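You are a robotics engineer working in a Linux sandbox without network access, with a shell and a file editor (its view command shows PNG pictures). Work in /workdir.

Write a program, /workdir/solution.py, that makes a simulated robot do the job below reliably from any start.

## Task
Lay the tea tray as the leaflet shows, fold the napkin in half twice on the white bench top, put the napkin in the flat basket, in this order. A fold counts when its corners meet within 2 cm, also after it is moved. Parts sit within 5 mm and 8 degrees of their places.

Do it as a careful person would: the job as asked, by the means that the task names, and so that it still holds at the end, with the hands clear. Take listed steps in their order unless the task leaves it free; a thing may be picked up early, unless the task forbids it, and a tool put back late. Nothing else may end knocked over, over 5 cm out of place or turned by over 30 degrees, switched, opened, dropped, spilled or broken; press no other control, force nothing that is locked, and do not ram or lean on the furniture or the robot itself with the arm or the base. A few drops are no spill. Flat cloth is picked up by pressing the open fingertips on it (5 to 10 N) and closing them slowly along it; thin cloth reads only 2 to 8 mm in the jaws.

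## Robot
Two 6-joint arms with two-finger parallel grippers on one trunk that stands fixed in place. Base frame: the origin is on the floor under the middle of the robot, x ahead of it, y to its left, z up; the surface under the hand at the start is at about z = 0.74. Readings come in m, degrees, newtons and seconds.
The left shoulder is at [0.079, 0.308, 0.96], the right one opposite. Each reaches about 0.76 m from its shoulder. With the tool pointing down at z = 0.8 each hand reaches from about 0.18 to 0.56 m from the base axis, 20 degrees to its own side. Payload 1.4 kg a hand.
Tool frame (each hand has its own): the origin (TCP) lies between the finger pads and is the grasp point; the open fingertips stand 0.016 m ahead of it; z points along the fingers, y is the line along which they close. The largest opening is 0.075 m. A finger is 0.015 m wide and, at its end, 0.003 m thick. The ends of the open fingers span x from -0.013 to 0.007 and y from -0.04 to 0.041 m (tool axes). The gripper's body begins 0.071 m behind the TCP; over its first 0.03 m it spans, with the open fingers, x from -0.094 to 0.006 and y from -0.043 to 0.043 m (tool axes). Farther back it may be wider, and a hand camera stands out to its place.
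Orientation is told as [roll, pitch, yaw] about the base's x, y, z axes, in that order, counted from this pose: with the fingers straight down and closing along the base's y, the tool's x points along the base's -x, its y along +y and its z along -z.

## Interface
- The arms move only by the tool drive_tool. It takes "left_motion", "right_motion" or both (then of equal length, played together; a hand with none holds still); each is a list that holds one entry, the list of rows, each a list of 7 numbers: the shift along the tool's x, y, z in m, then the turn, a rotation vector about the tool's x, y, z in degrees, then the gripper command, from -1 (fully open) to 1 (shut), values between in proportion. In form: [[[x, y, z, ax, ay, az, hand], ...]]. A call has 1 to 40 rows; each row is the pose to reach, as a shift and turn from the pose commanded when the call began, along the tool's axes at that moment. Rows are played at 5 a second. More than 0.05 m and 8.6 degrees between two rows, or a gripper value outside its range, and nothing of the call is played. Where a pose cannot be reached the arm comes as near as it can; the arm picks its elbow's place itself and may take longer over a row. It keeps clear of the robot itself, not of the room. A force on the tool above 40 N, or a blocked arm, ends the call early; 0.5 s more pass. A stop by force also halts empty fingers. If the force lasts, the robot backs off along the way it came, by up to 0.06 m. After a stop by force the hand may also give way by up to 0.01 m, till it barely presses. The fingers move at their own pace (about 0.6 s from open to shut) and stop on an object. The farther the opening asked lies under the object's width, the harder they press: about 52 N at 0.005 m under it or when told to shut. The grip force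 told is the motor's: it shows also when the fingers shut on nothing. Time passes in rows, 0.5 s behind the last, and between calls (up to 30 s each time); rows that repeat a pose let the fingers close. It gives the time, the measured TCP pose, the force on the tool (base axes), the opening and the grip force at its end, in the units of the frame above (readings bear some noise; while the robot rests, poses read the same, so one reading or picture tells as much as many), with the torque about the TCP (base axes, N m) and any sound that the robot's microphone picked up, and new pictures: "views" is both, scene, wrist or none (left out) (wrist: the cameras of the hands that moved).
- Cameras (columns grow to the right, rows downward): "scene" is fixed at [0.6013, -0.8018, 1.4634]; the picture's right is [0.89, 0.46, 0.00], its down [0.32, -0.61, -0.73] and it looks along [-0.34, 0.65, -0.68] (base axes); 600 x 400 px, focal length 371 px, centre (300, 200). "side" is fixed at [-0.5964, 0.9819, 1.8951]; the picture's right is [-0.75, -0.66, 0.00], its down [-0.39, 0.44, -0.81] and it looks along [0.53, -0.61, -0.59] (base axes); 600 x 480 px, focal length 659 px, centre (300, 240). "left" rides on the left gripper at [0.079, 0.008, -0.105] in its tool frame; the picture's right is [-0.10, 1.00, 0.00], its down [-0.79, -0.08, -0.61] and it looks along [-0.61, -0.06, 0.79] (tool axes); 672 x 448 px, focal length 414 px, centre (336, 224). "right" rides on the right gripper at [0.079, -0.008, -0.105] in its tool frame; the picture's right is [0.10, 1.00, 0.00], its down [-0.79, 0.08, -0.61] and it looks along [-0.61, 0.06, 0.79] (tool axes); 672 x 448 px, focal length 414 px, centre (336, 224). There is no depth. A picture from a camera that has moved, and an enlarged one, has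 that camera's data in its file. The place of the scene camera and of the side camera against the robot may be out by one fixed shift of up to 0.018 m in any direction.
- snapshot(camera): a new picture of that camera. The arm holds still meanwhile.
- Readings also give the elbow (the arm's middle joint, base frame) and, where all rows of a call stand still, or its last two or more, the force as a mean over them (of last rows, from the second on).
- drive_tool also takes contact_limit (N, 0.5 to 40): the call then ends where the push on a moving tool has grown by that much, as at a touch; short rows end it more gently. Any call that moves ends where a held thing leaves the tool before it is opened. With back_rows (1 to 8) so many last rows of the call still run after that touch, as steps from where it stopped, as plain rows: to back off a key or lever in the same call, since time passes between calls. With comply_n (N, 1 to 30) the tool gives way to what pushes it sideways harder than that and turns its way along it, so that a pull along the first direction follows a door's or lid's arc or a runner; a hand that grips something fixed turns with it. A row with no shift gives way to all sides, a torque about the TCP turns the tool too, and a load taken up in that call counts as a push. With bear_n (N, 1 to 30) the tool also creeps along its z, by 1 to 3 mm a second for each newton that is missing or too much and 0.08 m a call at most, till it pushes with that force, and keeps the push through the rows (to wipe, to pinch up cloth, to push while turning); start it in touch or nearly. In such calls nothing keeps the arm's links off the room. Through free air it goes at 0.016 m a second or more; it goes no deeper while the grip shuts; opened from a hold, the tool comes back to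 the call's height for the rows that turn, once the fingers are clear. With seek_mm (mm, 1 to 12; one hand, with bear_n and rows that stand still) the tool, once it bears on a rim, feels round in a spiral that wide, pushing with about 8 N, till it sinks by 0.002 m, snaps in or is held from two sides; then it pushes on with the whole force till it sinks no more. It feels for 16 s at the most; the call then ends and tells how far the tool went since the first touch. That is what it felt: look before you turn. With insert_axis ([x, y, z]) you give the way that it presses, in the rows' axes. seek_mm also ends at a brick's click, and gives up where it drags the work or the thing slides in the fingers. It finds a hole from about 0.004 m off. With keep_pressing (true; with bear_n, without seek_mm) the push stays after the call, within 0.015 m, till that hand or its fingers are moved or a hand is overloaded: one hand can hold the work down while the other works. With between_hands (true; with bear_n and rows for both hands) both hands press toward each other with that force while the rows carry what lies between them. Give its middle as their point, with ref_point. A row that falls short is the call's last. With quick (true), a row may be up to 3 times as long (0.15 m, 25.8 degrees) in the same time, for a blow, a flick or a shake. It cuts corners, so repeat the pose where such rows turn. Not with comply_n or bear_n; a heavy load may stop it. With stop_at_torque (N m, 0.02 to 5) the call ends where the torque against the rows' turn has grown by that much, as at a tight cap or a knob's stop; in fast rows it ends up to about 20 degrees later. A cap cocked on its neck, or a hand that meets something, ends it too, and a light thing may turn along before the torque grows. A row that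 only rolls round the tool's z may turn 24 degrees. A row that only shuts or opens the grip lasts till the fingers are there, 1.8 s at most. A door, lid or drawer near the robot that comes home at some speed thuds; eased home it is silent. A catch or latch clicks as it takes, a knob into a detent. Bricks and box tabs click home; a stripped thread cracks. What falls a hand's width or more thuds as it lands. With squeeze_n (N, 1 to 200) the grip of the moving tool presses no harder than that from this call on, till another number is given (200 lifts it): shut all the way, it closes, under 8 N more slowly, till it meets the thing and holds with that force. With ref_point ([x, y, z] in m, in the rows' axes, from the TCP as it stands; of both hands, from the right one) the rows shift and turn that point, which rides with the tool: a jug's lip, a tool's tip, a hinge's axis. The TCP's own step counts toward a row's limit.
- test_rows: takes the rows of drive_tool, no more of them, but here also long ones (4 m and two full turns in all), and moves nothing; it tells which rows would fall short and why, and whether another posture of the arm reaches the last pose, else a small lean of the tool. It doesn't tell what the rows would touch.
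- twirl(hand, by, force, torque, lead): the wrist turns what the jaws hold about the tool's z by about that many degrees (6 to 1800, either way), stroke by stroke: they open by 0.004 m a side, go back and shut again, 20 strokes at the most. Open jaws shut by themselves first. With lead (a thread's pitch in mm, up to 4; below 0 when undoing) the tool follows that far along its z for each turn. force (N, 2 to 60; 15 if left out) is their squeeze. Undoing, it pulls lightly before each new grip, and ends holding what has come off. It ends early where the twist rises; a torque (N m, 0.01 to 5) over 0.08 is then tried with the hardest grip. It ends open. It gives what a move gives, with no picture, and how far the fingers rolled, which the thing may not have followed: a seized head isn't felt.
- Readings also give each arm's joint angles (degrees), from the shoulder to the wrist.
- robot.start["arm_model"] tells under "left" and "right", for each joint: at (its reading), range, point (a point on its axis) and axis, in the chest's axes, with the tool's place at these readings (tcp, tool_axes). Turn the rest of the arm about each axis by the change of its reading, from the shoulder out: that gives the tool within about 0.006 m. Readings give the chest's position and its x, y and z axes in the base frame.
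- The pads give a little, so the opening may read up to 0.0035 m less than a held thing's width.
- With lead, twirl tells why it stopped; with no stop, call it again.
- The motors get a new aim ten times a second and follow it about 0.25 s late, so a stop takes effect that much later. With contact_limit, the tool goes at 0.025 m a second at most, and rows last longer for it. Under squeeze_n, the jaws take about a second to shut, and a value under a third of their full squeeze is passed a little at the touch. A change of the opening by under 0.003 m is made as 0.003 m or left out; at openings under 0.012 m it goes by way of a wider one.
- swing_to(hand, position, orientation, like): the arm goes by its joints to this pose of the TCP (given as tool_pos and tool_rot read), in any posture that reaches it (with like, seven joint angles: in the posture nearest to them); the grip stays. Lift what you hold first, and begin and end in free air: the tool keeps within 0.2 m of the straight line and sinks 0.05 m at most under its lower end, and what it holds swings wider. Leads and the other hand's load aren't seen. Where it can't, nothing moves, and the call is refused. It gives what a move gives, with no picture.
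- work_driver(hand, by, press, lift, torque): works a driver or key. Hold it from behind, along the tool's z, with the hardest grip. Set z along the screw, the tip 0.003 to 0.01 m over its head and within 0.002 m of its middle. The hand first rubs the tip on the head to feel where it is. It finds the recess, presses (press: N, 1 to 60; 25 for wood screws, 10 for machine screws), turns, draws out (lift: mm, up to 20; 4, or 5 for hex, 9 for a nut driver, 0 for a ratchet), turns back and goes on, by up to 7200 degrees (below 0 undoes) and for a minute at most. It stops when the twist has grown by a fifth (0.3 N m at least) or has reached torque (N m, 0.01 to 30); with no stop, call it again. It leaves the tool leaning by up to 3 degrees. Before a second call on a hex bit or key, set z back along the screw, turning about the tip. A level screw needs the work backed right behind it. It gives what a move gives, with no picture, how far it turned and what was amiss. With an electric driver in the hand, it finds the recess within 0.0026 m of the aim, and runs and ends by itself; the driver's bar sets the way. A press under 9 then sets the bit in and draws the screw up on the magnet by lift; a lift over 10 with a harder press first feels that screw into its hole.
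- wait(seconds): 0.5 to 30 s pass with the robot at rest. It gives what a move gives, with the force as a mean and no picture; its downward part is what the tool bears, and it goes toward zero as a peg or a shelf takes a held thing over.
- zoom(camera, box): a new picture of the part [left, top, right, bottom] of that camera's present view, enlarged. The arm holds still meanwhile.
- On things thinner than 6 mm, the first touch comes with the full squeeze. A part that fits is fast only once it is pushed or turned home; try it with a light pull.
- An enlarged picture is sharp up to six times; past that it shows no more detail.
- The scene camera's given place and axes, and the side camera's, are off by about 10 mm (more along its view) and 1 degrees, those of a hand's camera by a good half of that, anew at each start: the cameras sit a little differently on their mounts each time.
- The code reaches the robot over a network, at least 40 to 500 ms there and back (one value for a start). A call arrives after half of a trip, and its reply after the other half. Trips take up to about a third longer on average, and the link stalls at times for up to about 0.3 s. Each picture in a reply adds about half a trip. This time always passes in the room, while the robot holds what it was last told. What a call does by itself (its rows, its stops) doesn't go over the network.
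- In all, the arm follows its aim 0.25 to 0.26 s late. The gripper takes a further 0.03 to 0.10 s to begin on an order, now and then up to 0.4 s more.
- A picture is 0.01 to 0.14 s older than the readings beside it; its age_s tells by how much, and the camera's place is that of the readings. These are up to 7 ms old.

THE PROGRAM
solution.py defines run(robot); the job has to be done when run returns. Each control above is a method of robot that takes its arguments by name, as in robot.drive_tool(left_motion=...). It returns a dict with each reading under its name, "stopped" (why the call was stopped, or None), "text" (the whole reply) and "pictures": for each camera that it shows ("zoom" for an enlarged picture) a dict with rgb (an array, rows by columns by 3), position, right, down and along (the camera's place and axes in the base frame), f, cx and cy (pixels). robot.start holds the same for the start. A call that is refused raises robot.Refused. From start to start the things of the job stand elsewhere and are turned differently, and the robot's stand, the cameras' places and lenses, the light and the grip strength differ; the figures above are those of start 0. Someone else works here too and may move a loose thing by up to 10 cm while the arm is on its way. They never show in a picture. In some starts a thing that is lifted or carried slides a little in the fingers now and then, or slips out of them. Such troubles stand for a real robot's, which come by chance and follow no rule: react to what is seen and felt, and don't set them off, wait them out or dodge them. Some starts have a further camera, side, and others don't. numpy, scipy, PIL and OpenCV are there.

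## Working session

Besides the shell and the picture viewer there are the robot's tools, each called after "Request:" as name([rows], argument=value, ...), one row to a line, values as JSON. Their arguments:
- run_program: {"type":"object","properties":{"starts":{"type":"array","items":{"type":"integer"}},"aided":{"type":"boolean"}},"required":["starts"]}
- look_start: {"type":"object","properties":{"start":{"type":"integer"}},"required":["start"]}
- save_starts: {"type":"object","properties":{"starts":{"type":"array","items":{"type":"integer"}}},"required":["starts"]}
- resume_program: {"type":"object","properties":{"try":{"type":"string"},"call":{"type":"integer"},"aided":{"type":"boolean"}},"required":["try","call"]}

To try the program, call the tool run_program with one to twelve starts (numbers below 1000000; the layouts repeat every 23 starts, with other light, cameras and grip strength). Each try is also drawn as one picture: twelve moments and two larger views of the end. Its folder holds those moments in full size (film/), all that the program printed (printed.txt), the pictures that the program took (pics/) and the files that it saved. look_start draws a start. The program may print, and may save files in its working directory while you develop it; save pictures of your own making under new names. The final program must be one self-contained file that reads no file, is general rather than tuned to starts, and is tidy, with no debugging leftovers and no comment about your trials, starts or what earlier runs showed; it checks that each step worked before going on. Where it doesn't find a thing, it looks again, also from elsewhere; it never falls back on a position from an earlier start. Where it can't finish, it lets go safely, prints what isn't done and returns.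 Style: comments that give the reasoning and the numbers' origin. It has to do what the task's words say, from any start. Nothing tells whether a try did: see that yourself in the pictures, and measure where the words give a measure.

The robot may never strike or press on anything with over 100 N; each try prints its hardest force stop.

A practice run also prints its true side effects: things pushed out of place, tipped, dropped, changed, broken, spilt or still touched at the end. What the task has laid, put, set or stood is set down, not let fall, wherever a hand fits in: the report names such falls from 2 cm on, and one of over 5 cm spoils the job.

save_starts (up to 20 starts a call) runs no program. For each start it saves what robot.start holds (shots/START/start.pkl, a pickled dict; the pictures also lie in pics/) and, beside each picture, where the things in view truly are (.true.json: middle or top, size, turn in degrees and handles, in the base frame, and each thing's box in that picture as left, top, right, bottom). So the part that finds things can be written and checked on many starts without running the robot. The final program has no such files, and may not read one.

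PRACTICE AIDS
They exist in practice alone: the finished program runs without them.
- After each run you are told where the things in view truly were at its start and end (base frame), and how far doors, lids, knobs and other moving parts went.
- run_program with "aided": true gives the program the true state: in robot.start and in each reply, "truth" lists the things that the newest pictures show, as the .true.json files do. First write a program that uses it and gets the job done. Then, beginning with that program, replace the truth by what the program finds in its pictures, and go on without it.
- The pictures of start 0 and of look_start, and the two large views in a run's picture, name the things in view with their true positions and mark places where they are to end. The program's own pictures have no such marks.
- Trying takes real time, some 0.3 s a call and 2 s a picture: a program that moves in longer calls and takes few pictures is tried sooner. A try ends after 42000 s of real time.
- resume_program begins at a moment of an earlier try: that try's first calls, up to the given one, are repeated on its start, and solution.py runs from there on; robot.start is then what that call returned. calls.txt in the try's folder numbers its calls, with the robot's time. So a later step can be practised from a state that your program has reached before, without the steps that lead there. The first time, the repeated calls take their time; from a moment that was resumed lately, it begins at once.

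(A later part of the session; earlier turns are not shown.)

```bash
cd /workdir && cat src/80_napkin.py src/82_pinch.py
```

```text
# ---------------------------------------------------------------- seeing the napkin

NAPKIN = Kind('napkin', None, [((0.14, 0.8), (-0.1, 0.035))], None)
CLOTH_GRID = grid_over([0.13, -0.62], [0.76, 0.42], 0.001)


class Sheet(namedtuple('Sheet', 'origin way')):
    """A frame on the bench, in millimetres and degrees: v runs toward the compass direction `way`, u to its right."""

    @property
    def u(self):
        return flat(self.way - np.pi / 2)

    @property
    def v(self):
        return flat(self.way)

    def at(self, u, v, z=0):
        return at_height(self.origin, BENCH) + (u * self.u + v * self.v + z * UP) / 1000

    def local(self, points):
        return (points - self.at(0, 0)) @ np.c_[self.u, self.v, UP] * 1000

    def moved(self, u, v):
        return Sheet(self.at(u, v), self.way)

    def pinch(self, arm, u, v, z, way, lean, tilt, spin):
        return Pinch(arm, self.at(u, v, z), self.way + rad(way), *rad([lean, tilt, spin]))


def off_tray(room, points):
    """The tray's wood is reddish too, so it must not count as cloth."""
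    return (abs(room.tray.local(points)[..., :2]) > TRAY_HALF + 0.008).any(axis=-1)


class Cloth:
    """The napkin's outline as seen from above, pieced together from pictures; its edges lie about `level`."""

    def __init__(self, room, views, level):
        red, shown = np.zeros((2, *CLOTH_GRID.shape[:2]))
        for view in (view.without(room.parts) for view in views):
            red += view.from_above(tint_of(view, NAPKIN), CLOTH_GRID, level)
            shown += view.from_above(view.clear, CLOTH_GRID, level)
        red = red / np.maximum(shown, 0.9) * off_tray(room, np.insert(CLOTH_GRID, 2, BENCH, axis=-1))
        # Closing by 15 mm takes out the white stripes.
        mask = cv2.morphologyEx((red > 0.5).astype(np.uint8), cv2.MORPH_CLOSE, np.ones((15, 15)))
        contour = max(cv2.findContours(mask, cv2.RETR_EXTERNAL, cv2.CHAIN_APPROX_NONE)[0], key=len, default=())
        if len(contour) < 120:
            raise Trouble('the napkin is not to be seen')
        columns, rows = contour[:, 0].T
        self.outline = np.insert(CLOTH_GRID[rows, columns], 2, BENCH, axis=1)
        self.sure = cv2.erode((shown > 0.9).astype(np.uint8), np.ones((15, 15)))[rows, columns] > 0
        (x, y), self.size, degrees = cv2.minAreaRect(self.outline[:, :2].astype(np.float32))
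        self.middle, self.way = np.array([x, y, BENCH]), rad(degrees)

    def farthest(self, direction):
        return self.outline[(self.outline @ direction).argmax()]

    def hem(self, point, outward):
        """Where the line through a point leaves the outline in this direction."""
        near = self.outline[abs((self.outline - point) @ cross(UP, outward)) < 0.007]
        if not len(near):
            raise Trouble('the napkin has an odd shape')
        reach = (near - point) @ outward
        return point + np.median(reach[reach > reach.max() - 0.008]) * outward

    def middle_of_side(self, outward):
        """The point of a side that lies halfway between the two hems that meet it."""
        along = cross(UP, outward)
        ends = [self.hem(self.farthest(outward + way) - 0.018 * outward, way) for way in (along, -along)]
        return self.hem((ends[0] + ends[1]) / 2, outward)

    def squared(self, way):
        """The frame in the outline's middle that runs along its sides and most nearly this way."""
        return Sheet(self.middle, way + wrapped(4 * (self.way - way)) / 4)

    def near_left(self, way):
        """The frame in the near left corner that runs along the near side, a crease.

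        The crease's rounded back shows about 5 mm inside of where a finger meets it.
        """
        rough = self.squared(way)
        quarter = np.ptp(rough.local(self.outline)[:, 0]) / 4
        a, b = (self.hem(rough.at(u, 0), -rough.v) for u in (-1.3 * quarter, 1.3 * quarter))
        sheet = Sheet(a, heading(b - a) + np.pi / 2)
        left = self.hem(sheet.at(0, 35), -sheet.u)
        return Sheet(self.hem(left + 0.02 * sheet.u, -sheet.v), sheet.way).moved(-25, -6)


def find_napkin(room, spot, level):
    """Look at the napkin, which lay about this spot, till all of its outline has been seen, or nearly all."""
    views, cloth = [], None
    for swing in (0, -35, 35, -60, 60, 15):
        views += islice(looks_at(room, spot, [swing], 0, 0.38), 1)
        with suppress(Trouble):
            cloth = Cloth(room, views, level)
            if cloth.sure.mean() > 0.97:
                break
            spot = cloth.outline[~cloth.sure].mean(axis=0)
    if not cloth or cloth.sure.mean() < 0.8:
        raise Trouble('the napkin is not to be seen whole')
    return cloth


def flat_corner(room, view, near, outward):
    """The corner, pointing `outward`, of cloth that lies flat within 5 cm of a place, and whether it shows in full."""
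    cloth = Cloth(room, [view], BENCH + 0.002)
    reach = np.where(np.linalg.norm(cloth.outline - near, axis=1) < 0.05, cloth.outline @ outward, -np.inf)
    if not np.isfinite(reach.max()):
        return near + 0.015 * outward, False
    return cloth.outline[reach.argmax()], cloth.sure[reach.argmax()]


def raised_corner(room, views, near, outward):
    """The corner, pointing `outward`, of cloth that stands in the air near a place, where two sight lines cross."""
    across_rays = []
    for view in views:
        pixels = grid_over([0.5, 0.5], view.size, 1).swapaxes(0, 1)
        red = tint_of(view, NAPKIN) * view.without(room.parts).clear * off_tray(room, view.on_level(pixels, TRAY_RIM))
        expected, beyond = view.pixels(np.array([near, near + 0.01 * outward]))
        pieces = cv2.connectedComponents(((red > 0.5) & (np.linalg.norm(pixels - expected, axis=2) < 90)).astype(np.uint8))[1]
        sizes = np.bincount(pieces.ravel())
        cloth = pixels[(pieces > 0) & (sizes[pieces] > 60)]
        if not len(cloth):
            raise Trouble('the raised corner of the napkin is not to be seen')
        ray = unit(view.rays(cloth[(cloth @ (beyond - expected)).argmax()]))
        across_rays.append(np.eye(3) - np.outer(ray, ray))
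    return np.linalg.solve(sum(across_rays), sum(plane @ view.place for plane, view in zip(across_rays, views)))


# ---------------------------------------------------------------- hands at the cloth

class Pinch(namedtuple('Pinch', 'arm tips way lean tilt spin')):
    """A hand at the cloth, known by the middle of its fingertips.

    From straight down the fingers lean toward the compass direction `way` and tilt to the left of it.
    With a spin of 90 degrees about themselves, either way round, they close along `way`.
    """

    @property
    def axes(self):
        return about_z(self.way) @ turn([0, -self.lean, 0]) @ turn([self.tilt, 0, 0]) @ FINGERS_DOWN @ about_z(self.spin)

    def shifted(self, by):
        return self._replace(tips=self.tips + by)

    def backed(self, by):
        return self.shifted(-by * self.axes[:, 2])

    def opened(self, gap):
        """Where the hand is once it has opened this far with its lower finger staying put."""
        across_jaws = self.axes[:, 1]
        return self.shifted(gap / 2 * np.sign(across_jaws[2]) * across_jaws)

    def toward(self, other, share):
        return Pinch(self.arm, *(a + share * (b - a) for a, b in zip(self[1:], other[1:])))

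    def posture(self, seed=None):
        return self.arm.solve(self.tips - FINGERTIP * self.axes[:, 2], self.axes, seed)

    def reached(self, seed):
        """The posture, with the fingers leaning outward by as much as a bent elbow demands."""
        level = flat(self.arm.bearing(self.tips)[0] - np.pi / 2)
        for lean in rad(np.arange(0, 25, 2)):
            axes = turn(lean * level) @ self.axes
            q = self.arm.solve(self.tips - FINGERTIP * axes[:, 2], axes, seed)
            if q is not None and q[2] > TIGHT_ELBOW:
                return q
        q = self.posture(seed)
        if q is None:
            raise Trouble(f'the {self.arm.side} arm does not reach that far')
        return q


# A pinch that the cloth calls for; the changes of its way, lean, tilt and spin (degrees) that the cloth
# puts up with; the opening; and a function that gives the other pinches that go with it.
Station = namedtuple('Station', 'pinch leeway gap company', defaults=(((), (), (), ()), 0.0, lambda pinch: []))
Plan = namedtuple('Plan', 'cost stages')
NO_PLAN = Plan(np.inf, None)
TIGHT_ELBOW = rad(31)


def strain(value, easy, limit):
    """A cost that grows from 0, where a value is easy, to 3 at its limit, and has no end beyond that."""
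    share = (value - easy) / (limit - easy)
    return np.inf if share > 1 else 3 * max(0.0, share) ** 2


class Planner:
    """Picks, within the stations' leeway, pinches that the arms reach with ease and that keep them clear."""

    def __init__(self, room):
        self.room = room
        self.gauges = {arm: room.gauge(arm, alone=True, touching=True) for arm in room.body.arms}

    def fit(self, station, change):
        """The station's pinch with a change, what it costs the arm, and the balls that fill the arm."""
        pinch = Pinch(*station.pinch[:2], *(np.array(station.pinch[2:]) + rad(change)))
        cost, balls = 0.0, []
        for one in [pinch] + station.company(pinch):
            q = one.posture()
            if q is None or q[2] < TIGHT_ELBOW:
                return pinch, np.inf, None
            play = np.minimum(q - one.arm.low, one.arm.high - q).min()
            cost = max(cost, strain(q[2], EASY_ELBOW + 0.1, TIGHT_ELBOW) + strain(play, rad(12), rad(1))
                       + strain(self.gauges[one.arm](q, station.gap), 0.02, 0.002))
            balls.append(arm_balls(one.arm, q, station.gap))
        return pinch, cost, [np.concatenate(column) for column in zip(*balls)]

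    def choose(self, stage, changes_before, limit):
        """The cheapest pinches for one stage: (cost, pinches, their changes). Ten degrees of change cost 1."""
        offers = [[((abs(change).sum() + abs(change - before).sum() / 2) / 10, change, cache(partial(self.fit, station, change)))
                   for change in np.array(list(product(*((0, *more) for more in station.leeway))))]
                  for station, before in zip(stage, changes_before)]
        best = limit, None, None
        for offer in sorted(product(*offers), key=lambda offer: sum(cost for cost, _, _ in offer)):
            costs, changes, fits = zip(*offer)
            if sum(costs) >= best[0]:
                break
            pinches, strains, balls = zip(*(fit() for fit in fits))
            cost = sum(costs) + sum(strains)
            if cost < best[0] and len(balls) == 2:
                (one, radii), (other, other_radii) = balls
                cost += strain((cdist(one, other) - radii[:, None] - other_radii).min(), 0.018, 0.004)
            if cost < best[0]:
                best = cost, list(pinches), changes
        return best

    def arrange(self, stages, limit=np.inf):
        """A plan, cheaper than `limit`, for stages that each hold a station for one hand or for both."""
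        total, chosen, changes = 0.0, [], {}
        for stage in stages:
            arms = [station.pinch.arm for station in stage]
            cost, pinches, new = self.choose(stage, [changes.get(arm, 0) for arm in arms], limit - total)
            if not pinches:
                return NO_PLAN
            total, chosen = total + cost, chosen + [pinches]
            changes.update(zip(arms, new))
        return Plan(total, chosen)


def move(room, stages, step=0.012, rows=None, **options):
    """Move the hands together through stages, each a pinch for every hand, by `step` a row or in so many rows a stage."""
    tracks = {pinch.arm: [pinch.arm.goal] for pinch in stages[0]}
    for before, after in zip([[arm.pinch for arm in tracks]] + stages, stages):
        count = rows or 1 + int(max(max(np.linalg.norm(b.tips - a.tips) / step, np.linalg.norm(turn_of(b.axes @ a.axes.T)) / rad(6))
                                    for a, b in zip(before, after)))
        for (a, b), row in product(zip(before, after), range(count)):
            tracks[a.arm].append(a.toward(b, (row + 1) / count).reached(tracks[a.arm][-1]))
    if not room.body.play({arm: track[1:] for arm, track in tracks.items()}, cloth=True, **options):
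        raise Trouble('a hand was stopped at the napkin')
    for pinch in stages[-1]:
        pinch.arm.pinch = pinch


def raised(pinches, by):
    return [pinch.shifted(by * UP) for pinch in pinches]


def hover(room, pinch, gap):
    """Take the open hand to a pinch by a clear way."""
    goal = pinch.posture()
    if goal is None or not room.go(pinch.arm, goal, gap):
        raise Trouble(f'no clear way for the {pinch.arm.side} hand to the napkin')
    pinch.arm.pinch = pinch


def feel_bench(arm, height):
    """The middle of the fingertips is known to be this far above the bench: take the arm's error in height out."""
    arm.shift = arm.shift - (arm.tips()[2] - BENCH - height) * UP


def change_jaws(room, pinches, gap):
    """Go to these pinches while the opening changes in step, by 8 mm a row."""
    count = 2 + int(abs(gap - pinches[0].arm.jaws) / 0.008)
    move(room, [pinches], rows=count, gaps={pinch.arm: np.linspace(pinch.arm.jaws, gap, count + 1)[1:] for pinch in pinches})


def shut(room, pinches, pushes=None):
    """Shut the jaws slowly, which a low squeeze does, and then hard."""
    move(room, [pinches], rows=1, gaps={pinch.arm: 0.0 for pinch in pinches}, pushes=pushes, squeeze_n=30)
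    move(room, [pinches], rows=3, pushes=pushes, squeeze_n=200)


def check_cloth(pinches, least):
    """The jaws read 1.1 mm on one ply and 1.6 to 2.2 mm on two."""
    for pinch in pinches:
        if pinch.arm.gap < least:
            raise Trouble(f'the {pinch.arm.side} hand has not got hold of the napkin')


def let_go(room, pinches, gap=0.016):
    """Open just enough, and draw the fingers out along themselves."""
    wide = [pinch.opened(gap) for pinch in pinches]
    change_jaws(room, wide, gap)
    move(room, [[pinch.backed(0.05) for pinch in wide]], 0.008)


def press(room, pinches, force):
    """Press the fingertips on the cloth, a millimetre thick, till the force reads right; gives the pushes for that."""
    pushes = {pinch.arm: 0.0 for pinch in pinches}
    for _ in range(4):
        more = {arm: np.clip(push + force - arm.force[2], 0, 20) for arm, push in pushes.items()}
        for pinch in pinches:
            feel_bench(pinch.arm, 0.001)
            pinch.arm.goal, pinch.arm.pinch = pinch.posture(pinch.arm.goal), pinch
        move(room, [pinches], rows=5, pushes={arm: np.interp(range(1, 6), [0, 3], [pushes[arm], more[arm]]) for arm in more})
        pushes = more
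        if all(abs(arm.force[2] - force) < 1.5 for arm in pushes):
            break
    for arm in pushes:
        feel_bench(arm, 0.001)
    return pushes


def pinch_up(room, pinches, gap):
    """Press open fingertips on flat cloth and close them along it, which raises a ridge between them."""
    for pinch in raised(pinches, 0.05):
        hover(room, pinch, gap)
    move(room, [raised(pinches, 0.012)])
    room.body.settle([pinch.arm for pinch in pinches], 0.001, 3)
    move(room, [raised(pinches, -0.004)], 0.004)
    pushes = press(room, pinches, 11)
    shut(room, pinches, pushes)
    move(room, [pinches], rows=3, pushes={arm: np.linspace(push, 0, 4)[1:] for arm, push in pushes.items()})
    for pinch in pinches:
        feel_bench(pinch.arm, 0.001)
    check_cloth(pinches, 0.0008)


def astride(pinch, gap):
    """The open hand that shuts to this pinch with its lower fingertip keeping its height."""
    return pinch.shifted(gap / 2 * abs(pinch.axes[2, 1]) * UP)


def crease_company(gap, pinch):
    beside = astride(pinch, gap).shifted(-0.02 * flat(pinch.way))
    return [astride(pinch, gap), beside, beside.shifted(0.04 * UP)]


def take_crease(room, pinch, gap):
    """Grip a crease without pressing on it, which would shift the layers: the lower finger skims the bench."""
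    over, beside, above = crease_company(gap, pinch)
    hover(room, above, gap)
    move(room, [raised([beside], 0.008)])
    room.body.settle([pinch.arm], 0.001, 3)
    move(room, [raised([beside], -0.007)] * 2, 0.004)
    feel_bench(pinch.arm, over.tips[2] - pinch.tips[2])
    move(room, [raised([beside], 0.022), raised([over], 0.022), [over]], 0.008)
    room.body.settle([pinch.arm], 0.001, 3)
    change_jaws(room, [pinch], 0.012)
    shut(room, [pinch])
    check_cloth([pinch], 0.0008)
```

```bash
cd /workdir && cat src/85_folds.py; for f in exp/devlog.py exp/nap.py exp/probe.py exp/zc.py exp/g.py; do echo "#### $f"; cat $f; done
```

```text
# ---------------------------------------------------------------- folding the napkin
#
# The napkin is 304 mm square and limp. A flap that is turned over springs back and drags its layers apart,
# so both folds are draped: the cloth is lifted till it hangs and is then laid down in the wanted shape.
# The tables give fingertip places in mm in a Sheet, and way, lean, tilt and spin in degrees.

def free_space(room, sheet, us, vs):
    """The least distance of a rectangle of the bench from everything that stands on it."""
    points = sheet.at(*np.moveaxis(grid_over(*np.transpose([us, vs]), 10).reshape(-1, 2, 1), 1, 0))
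    gaps = [(abs(thing.local(points)[:, :2]) - half).max(axis=1) for thing, half in ((room.tray, TRAY_HALF), (room.basket, BASKET_HALF))]
    gaps += [np.linalg.norm((points - part.place)[:, :2], axis=1) - part.kind.shape.radius for part in room.parts]
    return np.min(gaps + [room.leaflet.distance(points)])


def best_sheet(ys, price, planners):
    """The sheet that is cheapest with its price and its plans, each made by planner(sheet, limit).

    Every second place and turn is tried first, and then those round the best, or all if none will do.
    """
    xs, ways = np.arange(0.26, 0.43, 0.02), rad(np.arange(0, 41, 8))
    best, best_index, least = None, None, np.inf
    for index in sorted(map(np.array, product(*(range(len(values)) for values in (xs, ys, ways)))), key=lambda index: (index % 2 == 0).any()):
        if best and (index % 2 == 0).any() and abs(index - best_index).max() > 1:
            continue
        sheet = Sheet(np.array([xs[index[0]], ys[index[1]], BENCH]), ways[index[2]])
        cost = price(sheet)
        for planner in planners:
            cost += planner(sheet, least - cost).cost if cost < least else 0
        if cost < least:
            best, best_index, least = sheet, index, cost
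    if not best:
        raise Trouble('there is no room on the bench to fold the napkin in')
    trace('SHEET', best.origin, round(np.degrees(best.way)), round(least, 1))
    return best


# First fold: both hands pinch the centre line, so that the halves hang down equally, and draw it toward the
# robot till the napkin lies behind it as a strip. Rows: v from the strip's crease, z, lean.
# The hems, 140 mm below the pinch, first graze the bench and so come to trail; a slack lay would tuck them under.
FIRST_LAY = [(223, 175, 0), (223, 145, 0), (213, 127, 0), (148, 120, 0), (108, 95, 15), (73, 60, 35), (40, 28, 38), (18, 6, 38)]
# With 55 mm between the fingertips the ridge is high enough to be held.
RIDGE_GAP = 0.055


def first_stations(arm, line, half, strip, tilt, spin):
    def station(sheet, u, v, z, lean, leans, *more):
        return Station(sheet.pinch(arm, u - arm.sign * half, v, z, 0, lean, -tilt * np.sign(spin), spin), ((), leans, (), ()), *more)
    in_air = (12, -12, 24, -24, 34)
    return ([station(line, 0, 0, 0, -0.3, (), RIDGE_GAP, lambda pinch: raised([pinch], 0.05)), station(line, 0, 0, 175, 0, in_air)]
            + [station(strip, 152, v, z, lean, in_air if z > 90 else (-12,)) for v, z, lean in FIRST_LAY[:-1]]
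            + [station(strip, 152, *FIRST_LAY[-1], (-12,), 0.016, lambda pinch: [pinch.backed(0.05)])])


def plan_first_fold(planner, line, half, strip, limit=np.inf):
    """Each hand keeps one tilt throughout, since a change would twist the crease; it has its camera outside if it can."""
    hands, extra = [], 0.0
    for arm in planner.gauges:
        best, least, price = None, limit - extra, 0.0
        for tilt, side in sorted(product((0, 8, 16, 24, 32), (1, -1)), key=lambda style: style[0] - 10 * style[1]):
            stations, cost = first_stations(arm, line, half, strip, tilt, 90 * side * arm.sign), tilt / 8 + 1 - side
            total = cost + planner.arrange([[station] for station in stations], least - cost).cost
            if total < least:
                best, least, price = stations, total, cost
        if not best:
            return NO_PLAN
        hands, extra = hands + [best], extra + price
    plan = planner.arrange(list(zip(*hands)), limit - extra)
    return plan._replace(cost=plan.cost + extra)


def strip_spot(planner, line, half):
    """Where the strip is best laid: in easy reach for both folds."""
    return best_sheet(line.origin[1] + np.arange(-0.06, 0.22, 0.02),
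                      lambda sheet: strain(free_space(planner.room, sheet, (0, 305), (0, 235)), 0.035, 0.008),
                      [partial(plan_near_pick, planner), partial(plan_first_fold, planner, line, half)])


def first_fold(room, cloth):
    """Fold the flat napkin to a strip with its crease toward the robot; gives where that should lie."""
    square, planner = cloth.squared(0.0), Planner(room)
    left, right = cloth.middle_of_side(-square.u), cloth.middle_of_side(square.u)
    # The pinches sit 30 mm inside the side hems; farther in, the crease's ends would flare.
    line, half = Sheet((left + right) / 2, heading(right - left) + np.pi / 2), apart(left, right) * 500 - 30
    probe('flat', line, half)
    strip = strip_spot(planner, line, half)
    stages = plan_first_fold(planner, line, half, strip).stages
    for arm in room.body.arms:
        room.park(arm)
    pinch_up(room, stages[0], RIDGE_GAP)
    probe('pinched', line)
    move(room, [raised(stages[0], 0.012)], 0.004)
    move(room, stages[1:4], 0.014)
    move(room, stages[3:4], rows=6)
    move(room, stages[4:-1])
    move(room, stages[-1:], 0.008)
    probe('laid', strip)
    let_go(room, stages[-1])
    return strip


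# Second fold, taking up: the right hand grips the crease at the strip's left end and lifts it, turning so
# that the end of the strip stands on edge like a fin. The left hand can then grip the fin's free corner,
# both its layers, by their faces.
CREASE_GAP, FIN_GAP = 0.04, 0.064
FIN_LIFT = [(28, 20, 45, 10, 35, -8, -65), (50, 43, 80, 25, 45, -5, -35), (68, 58, 96, 45, 45, 0, 0)]
# Where the fin's free corner hangs, and where the corner is to be in the left hand (tool axes, from the fingertips).
FIN_CORNER, BITE = (6, 157, 32), np.array([-0.031, 0.0, -0.012])
# Each hand's row while the strip hangs from both: v, z over the table's, way, lean, tilt, spin; and its leeway.
HANGING = {'left': ((122, 0, -90, 25, 0, -100), ((), (-10, 10, 20, 30), (12, 24), (-15,))),
           'right': ((18, -8, 5, 55, 0, 0), ((15, -15), (-10, 10), (), ()))}
HANG_HEIGHT = 305


def hanging(room, sheet, u, z, twist=0):
    """Stations that hold the strip's end level. `twist` turns the right hand toward the way that the strip is drawn."""
    stations = []
    for arm in room.body.arms:
        (v, higher, way, lean, tilt, spin), leeway = HANGING[arm.side]
        stations.append(Station(sheet.pinch(arm, u, v, z + higher, way, lean, tilt, spin + twist * (arm.sign < 0)), leeway))
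    return stations


def fin_company(pinch):
    """The two pinches from which the left hand looks at the corner, and the one from which it goes in."""
    return [pinch.backed(0.085).shifted(side * pinch.axes[:, 1]) for side in (-0.03, 0.03)] + [pinch.backed(0.04)]


def plan_pick(planner, strip, limit=np.inf):
    left, right = planner.gauges
    crease = Station(strip.pinch(right, 19, 14, 1, 0, 20, -10, -90), ((10, -10, -20), (8, -6), (), ()), CREASE_GAP, partial(crease_company, CREASE_GAP))
    lifts = [Station(strip.pinch(right, *row), ((-15,), (10,), (), ())) for row in FIN_LIFT]
    corner = strip.pinch(left, *FIN_CORNER, -90, 35, 0, -130)
    grip = Station(corner.shifted(-corner.axes @ BITE), ((20,), (10, -10), (), ()), FIN_GAP, fin_company)
    rise = [Station(strip.pinch(left, 37, 128, 72, -90, 30, 0, -120), ((), (10, 20), (12, 24), ())),
            Station(strip.pinch(right, 45, 25, 110, 25, 50, 0, 0), ((-15,), (-10,), (), ()))]
    return planner.arrange([[crease], [lifts[0]], [lifts[1]], [grip, lifts[2]], rise,
                            hanging(planner.room, strip, 40, 200), hanging(planner.room, strip, 20, HANG_HEIGHT)], limit)


def plan_near_pick(planner, strip, limit):
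    """The cloth may come to lie 15 mm nearer to the trunk than it was meant to."""
    return plan_pick(planner, strip.moved(0, -15), limit)


def take_end(room, strip):
    """Take the strip by its left end with both hands and lift it till it hangs free."""
    left, right = room.body.arms
    stages = plan_pick(Planner(room), strip).stages
    if not stages:
        raise Trouble('the hands do not reach the end of the strip')
    room.park(left)
    take_crease(room, stages[0][0], CREASE_GAP)
    grip, fin = stages[3]
    move(room, stages[1:3] + [[fin]])
    room.body.settle([right], 0.002, 2)
    probe('fin', strip)
    views, looks = [], fin_company(grip)[:2]
    hover(room, looks[0], FIN_GAP)
    for look in looks:
        move(room, [[look]])
        room.body.settle([left], 0.002, 1)
        views.append(room.body.look(left))
    expected = strip.at(*FIN_CORNER)
    corner = raised_corner(room, views, expected, expected - fin.tips)
    corner = probe('corner', strip, corner, 2)
    if np.linalg.norm(corner - expected) > 0.045:
        raise Trouble('the end of the strip has not come up')
    grip = grip.shifted(corner - grip.tips - grip.axes @ BITE)
    move(room, [[grip.backed(0.04)], [grip]], 0.008)
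    room.body.settle([left], 0.0015, 2)
    change_jaws(room, [grip], 0.012)
    shut(room, [grip])
    check_cloth([grip], 0.0014)
    move(room, stages[4:], 0.014)
    probe('hang', strip)


# Second fold, laying: rows (u, z, twist) in a Sheet that has the strip's free end at u = 0. The end grazes the
# bench, is dragged a little so that it lies straight, and half of the strip is paid out behind it.
SECOND_LAY = [(-60, HANG_HEIGHT, 0), (-50, 280, 12), (-25, 262, 24), (43, 240, 40), (97, 198, 40), (130, 162, 36), (146, 144, 32)]
# Then the held end goes back over the laid half, the jaws turning to lie flat: the left hand's row, the right one's.
FOLD_BACK = [((114, 122, 130, -86, 32, 0, -97), (114, 17, 127, 0, 55, 0, 0)),
             ((72, 122, 92, -82, 42, 0, -94), (76, 17, 93, 0, 52, 0, -38)),
             ((40, 122, 51, -77, 50, 0, -91), (45, 17, 56, 0, 48, 0, -68)),
             ((19, 122, 20, -75, 55, 0, -90), (24, 17, 28, 0, 45, 0, -85))]
BACK_LEEWAY = ((15, -15), (10, -10), (12, 24), ()), ((15,), (-10, -20), (), (20,))
LOWER_CORNER = (0, 138)


def plan_lay(planner, spot, limit=np.inf):
    stages = [hanging(planner.room, spot, *row) for row in SECOND_LAY]
    stages += [[Station(spot.pinch(arm, *row), leeway) for arm, row, leeway in zip(planner.gauges, rows, BACK_LEEWAY)]
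               for rows in FOLD_BACK]
    stages[-1][0] = stages[-1][0]._replace(gap=0.016, company=lambda pinch: [pinch.shifted(-0.012 * UP), pinch.backed(0.05)])
    stages[-1][1] = stages[-1][1]._replace(gap=0.02, company=lambda pinch: [pinch.shifted(-0.035 * spot.v)])
    return planner.arrange(stages, limit)


def lay_spot(room):
    """Where the second fold is best made: in easy reach, and so that the packet can be drawn into the basket."""
    planner = Planner(room)
    return best_sheet(room.basket.place[1] + np.arange(0.22, 0.46, 0.02),
                      lambda sheet: strain(free_space(room, sheet, (-50, 185), (-15, 170)), 0.035, 0.008) + detour(room, sheet),
                      [partial(plan, planner) for plan in (plan_stow, plan_near_pick, plan_lay)])


def second_fold(room, strip, spot):
    """Fold the strip to a packet that has its open end at the spot and its crease on the right."""
    left, right = room.body.arms
    stages = plan_lay(Planner(room), spot).stages
    take_end(room, strip)
    move(room, stages[:1], 0.012)
    move(room, stages[:1], rows=5)
    probe('over', spot)
    move(room, stages[1:4])
    probe('drawn', spot)
    move(room, stages[4:7])
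    probe('apex', spot)
    # Halfway back the left hand's camera sees the lower corner, and the rest of the way is aimed at that.
    move(room, stages[7:9], 0.01)
    lower = expected = spot.at(*LOWER_CORNER)
    for _ in range(3):
        lower, sure = flat_corner(room, room.body.look(left), lower, spot.v - spot.u)
        if sure:
            break
        move(room, [[pinch.shifted(lower - expected) for pinch in stages[8]]], 0.008)
    else:
        raise Trouble('the lower corner of the napkin is not to be seen')
    # The corner that shows is the upper layer's, which ends up about 7 mm longer than the one under it.
    lower = lower + 0.0035 * spot.u
    lower = probe('lower', spot, lower, 0)
    move(room, [[pinch.shifted(lower - expected) for pinch in stage] for stage in stages[8:] + stages[-1:]], 0.008)
    probe('down', spot)
    change_jaws(room, [right.pinch.opened(0.016)], 0.02)
    move(room, [[right.pinch.shifted(0.006 * UP - 0.035 * spot.v)]], 0.008)
    last = left.pinch._replace(tips=at_height(lower - left.pinch.axes @ BITE, BENCH + 0.009))
    move(room, [[last]] * 2, 0.006)
    probe('low', spot)
    let_go(room, [last])
    move(room, [raised([left.pinch], 0.03)])
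    return Sheet(lower, spot.way).moved(0, -148)


# ---------------------------------------------------------------- into the basket
#
# Hung from one pinch the packet would fall open. So it is drawn along the bench by its crease, which keeps
# the layers trailing in line, and over the basket's rim.

PACKET_GAP, DEPTH, ALONG, LEAN = 0.064, 17, 74, 20
# Rows (v, z, lean) in the lane.
INTO_BASKET = [(199, 50, 40), (144, 52, 40), (64, 48, 35), (14, 36, 28), (0, 10, 25)]


def basket_sheet(room):
    """The frame in the basket's middle whose v leads out over its left side."""
    return Sheet(room.basket.place, np.pi / 2 + wrapped(4 * room.basket.yaw) / 4)


def lane(room):
    """The frame where the pinch is to end, whose v leads out over the middle of the packet that trails it."""
    square = basket_sheet(room)
    return Sheet(square.at(ALONG - 74, DEPTH - 77), square.way - np.arctan2(74 - ALONG, 77 - DEPTH))


def detour(room, packet):
    """What it costs that the packet has too short a run to swing into the lane."""
    aside, run, _ = lane(room).local(packet.at(152 - DEPTH, ALONG))
    return max(0, abs(aside) - 0.6 * (run - 199)) / 20


def plan_stow(planner, packet, limit=np.inf, crease=152):
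    right, way_in = planner.room.body.right, lane(planner.room)
    slant = np.degrees(basket_sheet(planner.room).way - way_in.way)
    grip = packet.pinch(right, crease - DEPTH, ALONG, 1, 90, LEAN, 0, 90)
    leeway = (), (-10, 10), (10, -10, -20), ()
    stations = [Station(grip, ((), (), (10, -10, -20), ()), PACKET_GAP, partial(crease_company, PACKET_GAP)),
                Station(packet.pinch(right, crease - DEPTH + 8, ALONG, 22, 90, 35, 0, 90), leeway)]
    stations += [Station(way_in.pinch(right, 0, v, z, slant, lean, 0, 90), leeway) for v, z, lean in INTO_BASKET]
    return planner.arrange([[station] for station in stations], limit)


def stow(room, cloth, way):
    """Draw the packet into the basket."""
    packet = cloth.near_left(way)
    crease = packet.local(cloth.hem(packet.at(100, ALONG), packet.u))[0]
    probe('packet', packet, crease)
    stages = plan_stow(Planner(room), packet, crease=crease).stages
    if not stages:
        raise Trouble('the right hand does not reach the crease of the napkin')
    take_crease(room, stages[0][0], PACKET_GAP)
    probe('gripped', packet)
    move(room, stages[1:2], 0.008)
    move(room, stages[2:3], 0.01)
    probe('entry', basket_sheet(room))
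    move(room, stages[3:-1])
    move(room, stages[-1:], 0.008)
    probe('in', basket_sheet(room))
    let_go(room, stages[-1], 0.04)
#### exp/devlog.py
import pickle, time
class Logged:
    """dev only: records every call"""
    def __init__(s,robot):
        s.__dict__.update(r=robot,start=robot.start,Refused=robot.Refused,log=[],tag='',last=robot.start,truth={})
    def __getattr__(s,n):
        f=getattr(s.r,n)
        def call(**k):
            r=f(**k)
            if 'clock' in r: s.last=r
            rec={a:b for a,b in r.items() if a!='pictures'}
            rec['pictures']={c:dict({a:b for a,b in p.items() if a!='rgb'},png=cv2.imencode('.png',np.asarray(p['rgb']))[1]) for c,p in r.get('pictures',{}).items()}
            s.log.append(dict(n=len(s.log)+1,call=n,args=k,tag=s.tag,r=rec))
            return r
        return call
    def extra(s): return [l for l in s.last['text'].split('\n') if not l.startswith(('left_','right_','chest','clock','left joints','right joints'))]
    def save(s,**k): pickle.dump(dict(start=s.start,log=s.log,**k),open('log.pkl','wb'))
LOG=[None]
def trace(*a):
    r=LOG[0]; print(len(r.log) if r else '',*[np.array2string(x,precision=3,suppress_small=True,separator=',').replace(' ','') if isinstance(x,np.ndarray) else x for x in a],file=TRACE)
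    if r and a[0] in('HOP',): r.tag=a[1]
import sys,io
TRACE=open('trace.txt','w',buffering=1)

def save_room(robot,room):
    robot.save(cal={a.side:(a.offset,a.shift,a.mount,a.mount_axes) for a in room.body.arms},marks=[t and (*t.place[:2],t.yaw) for t in (room.tray,room.basket)])
#### exp/nap.py
import os,re
def setup(robot):
    n=re.search(r'start(\d+)',os.getcwd()).group(1)
    if 'arm_model' not in robot.start or 'scene' not in robot.start.get('pictures',{}):
        first=pickle.load(open(f'/workdir/runs/{FIRST_RUN}_start{n}/log.pkl','rb'))['start']
        now={**first,**robot.start,'pictures':first['pictures']}; robot=LOG[0]=Logged(robot); robot.start=robot.last=now; things=first['truth']
        B=Body(type('R',(),{'start':first})); B.robot=robot
        for a in B.arms: a.read(now); a.jaws=a.gap
    else:
        robot=LOG[0]=Logged(robot); B=Body(robot); things=robot.start['truth']
    room=Room(B); c=CALS[n]
    for a in B.arms:
        o,sh,m,r=map(np.array,c[a.side]); a.offset,a.shift,a.mount,a.mount_axes=o,sh,m,turn(r); B.renew_aim(a)
    room.tray,room.basket=Tray(*c['marks'][0]),Basket(*c['marks'][1]); room.unknown=0; room.leaflet=Leaflet([.69,0,BENCH],0.,1.)
    K={'small cup':CUP,'tea tin':TIN,'tea strainer':STRAINER,'teapot lid':LID,'clay teapot':TEAPOT}
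    for t in things:
        if t['name'] in K:
            p=at_height(t['centre'],BENCH); R=about_z(rad(t['yaw']))
            room.parts.append(Part(K[t['name']],p-R@[.022,.0145,0]*(t['name']=='clay teapot'),R))
    return robot,room,n
FIRST_RUN='031'
def nap(robot,label=''):
    for t in robot.last.get('truth',[]):
        if t['name']=='napkin':
            C=np.array(t['own_corners']); d=lambda i,j:((C[i]-C[j])*1e3@about_z(getattr(nap,'ang',0.))).round().astype(int)[:2].tolist()
            if label: trace('NAP',label,'top %d'%((t['top_z']-BENCH)*1e3),'open',t['lies_open'],'x',d(3,0),d(2,1),'y',d(0,1),d(3,2),'max %d'%(cdist(C,C).max()*1e3),'z',((C[:,2]-BENCH)*1e3).round().astype(int))
            return C
def shot(robot,at,half=55):
    p=robot.start['pictures']['scene']; l=np.array([p['right'],p['down'],p['along']])@(at-p['position']); u=np.array([p['cx'],p['cy']])+p['f']*l[:2]/l[2]
    robot.zoom(camera='scene',box=[int(u[0]-1.5*half),int(u[1]-half),int(u[0]+1.5*half),int(u[1]+half)])
#### exp/probe.py
ROOM=[None]; ORDER=[2,1,0,3]
SHOTS={'fin':(40,90,40),'apex':(90,70,60),'low':(75,70,20),'gripped':(100,70,10),'entry':(0,200,10),'in':(0,0,20)}
def fmt(L): return [str(l.round().astype(int).tolist()).replace(' ','') for l in np.atleast_2d(L)]
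def picture(tag,at,arm=None):
    robot=LOG[0]; robot.tag=tag
    if arm: robot.snapshot(camera=arm.side)
    else: shot(robot,at,55)
    robot.tag=''
def probe(label,sheet,value=None,idx=None):
    robot=LOG[0]; C=nap(robot); gaps=['%.1f'%(a.gap*1e3) for a in ROOM[0].body.arms]
    if label in SHOTS and PICS[0]: picture(label,sheet.at(*SHOTS[label]))
    if C is None: trace(label,'no truth',*gaps); return value
    C=C[ORDER]; L=sheet.local(C)
    if idx is not None:
        true=C[idx:idx+2].mean(0); miss=value-true
        if idx==0: miss[2]=0
        trace(label,*fmt(L),'seen',*fmt(sheet.local(value)),'off %d'%(np.linalg.norm(miss)*1e3)); return value if np.linalg.norm(miss)<TRUST[0] else (true if idx else at_height(true,BENCH))
    if label in('down','low','packet','gripped','entry','in','done','basket'):
        trace(label,*fmt(L-L.mean(0)),'at',*fmt(L.mean(0)),'MAX %d'%(cdist(C,C).max()*1e3),*gaps,'' if value is None else round(value))
    else: trace(label,*fmt(L),*gaps,'' if value is None else round(value))
PICS=[True]; TRUST=[.012]
def guarded(body):
    def run(robot):
        robot,room,n=setup(robot); ROOM[0]=room
        try: body(robot,room,n)
        except Trouble as e:
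            import traceback; trace('GAVE UP',e,[f.name+str(f.lineno) for f in traceback.extract_tb(e.__traceback__)])
        except Exception:
            import traceback; trace(traceback.format_exc()); print('CRASH')
        finally: save_room(robot,room)
    return run
def devs(name,plan):
    trace('PLAN',name,round(plan.cost,1))
#### exp/zc.py
USE='100 101 102 103 104 106 107 108 109 111 112 21'.split()
VAR=[(20,.064,22,74),(38,.052,18,74),(38,.06,23,74),(30,.056,20,35)]
def choose(k):
    global DEPTH,PACKET_GAP,ALONG,LEAN
    LEAN,PACKET_GAP,DEPTH,ALONG=VAR[k%4]; trace('VARIANT',k%4,*VAR[k%4])
@guarded
def run(robot,room,n):
    i=USE.index(n) if n in USE else 0; choose(i)
    robot.tag='flat'; cloth=find_napkin(room,at_height(nap(robot).mean(0),BENCH),BENCH+.001); robot.tag=''; PICS[0]=False
    strip=first_fold(room,cloth)
    robot.tag='strip'; cloth=find_napkin(room,strip.at(152,74),BENCH+.005); robot.tag=''; seen=cloth.near_left(strip.way); probe('strip',seen)
    spot=lay_spot(room)
    packet=second_fold(room,seen,spot); PICS[0]=True; right=room.body.right
    for k in range(3):
        choose(i+k)
        robot.tag='packetview'; cloth=find_napkin(room,packet.at(76,74),BENCH+.006); robot.tag=''; packet=cloth.near_left(packet.way); trace('size',np.round(cloth.size,3))
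        if k==2: break
        crease=packet.local(cloth.hem(packet.at(100,ALONG),packet.u))[0]; probe('packet',packet,crease)
        stages=plan_stow(Planner(room),packet,crease=crease).stages
        if not stages: trace('no plan'); continue
        grip=stages[0][0]; trace('tilt',round(np.degrees(grip.tilt)))
        try: take_crease(room,grip,PACKET_GAP)
        except Trouble as e: trace(e)
        probe('gripped',packet)
        up=grip.shifted(.04*UP)._replace(lean=rad(40)); move(room,[[up]],.008); probe('down',packet)
        end=grip.shifted(.009*UP+.012*packet.u)._replace(lean=rad(25)); move(room,[[up.shifted(.01*packet.u)],[end]],.008)
        let_go(room,[end],.04); move(room,[raised([right.pinch],.03)]); probe('done',packet)
    stow(room,cloth,packet.way); room.park(room.body.right); probe('basket',basket_sheet(room)); picture('basket',room.basket.place)
    robot.tag='basketview'; list(looks_at(room,room.basket.place,[0],0,.36))
#### exp/g.py
def run(robot):
    robot=LOG[0]=Logged(robot); B=Body(robot); room=Room(B)
    try:
        for a in B.arms: B.renew_aim(a)
        robot.tag='survey'; survey(room)
        lay_tray(room)
        for a in B.arms: room.park(a)
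    except Trouble as e: print('GAVE UP',e)
    except Exception:
        import traceback; trace(traceback.format_exc()); print('CRASH')
    finally: save_room(robot,room)
```

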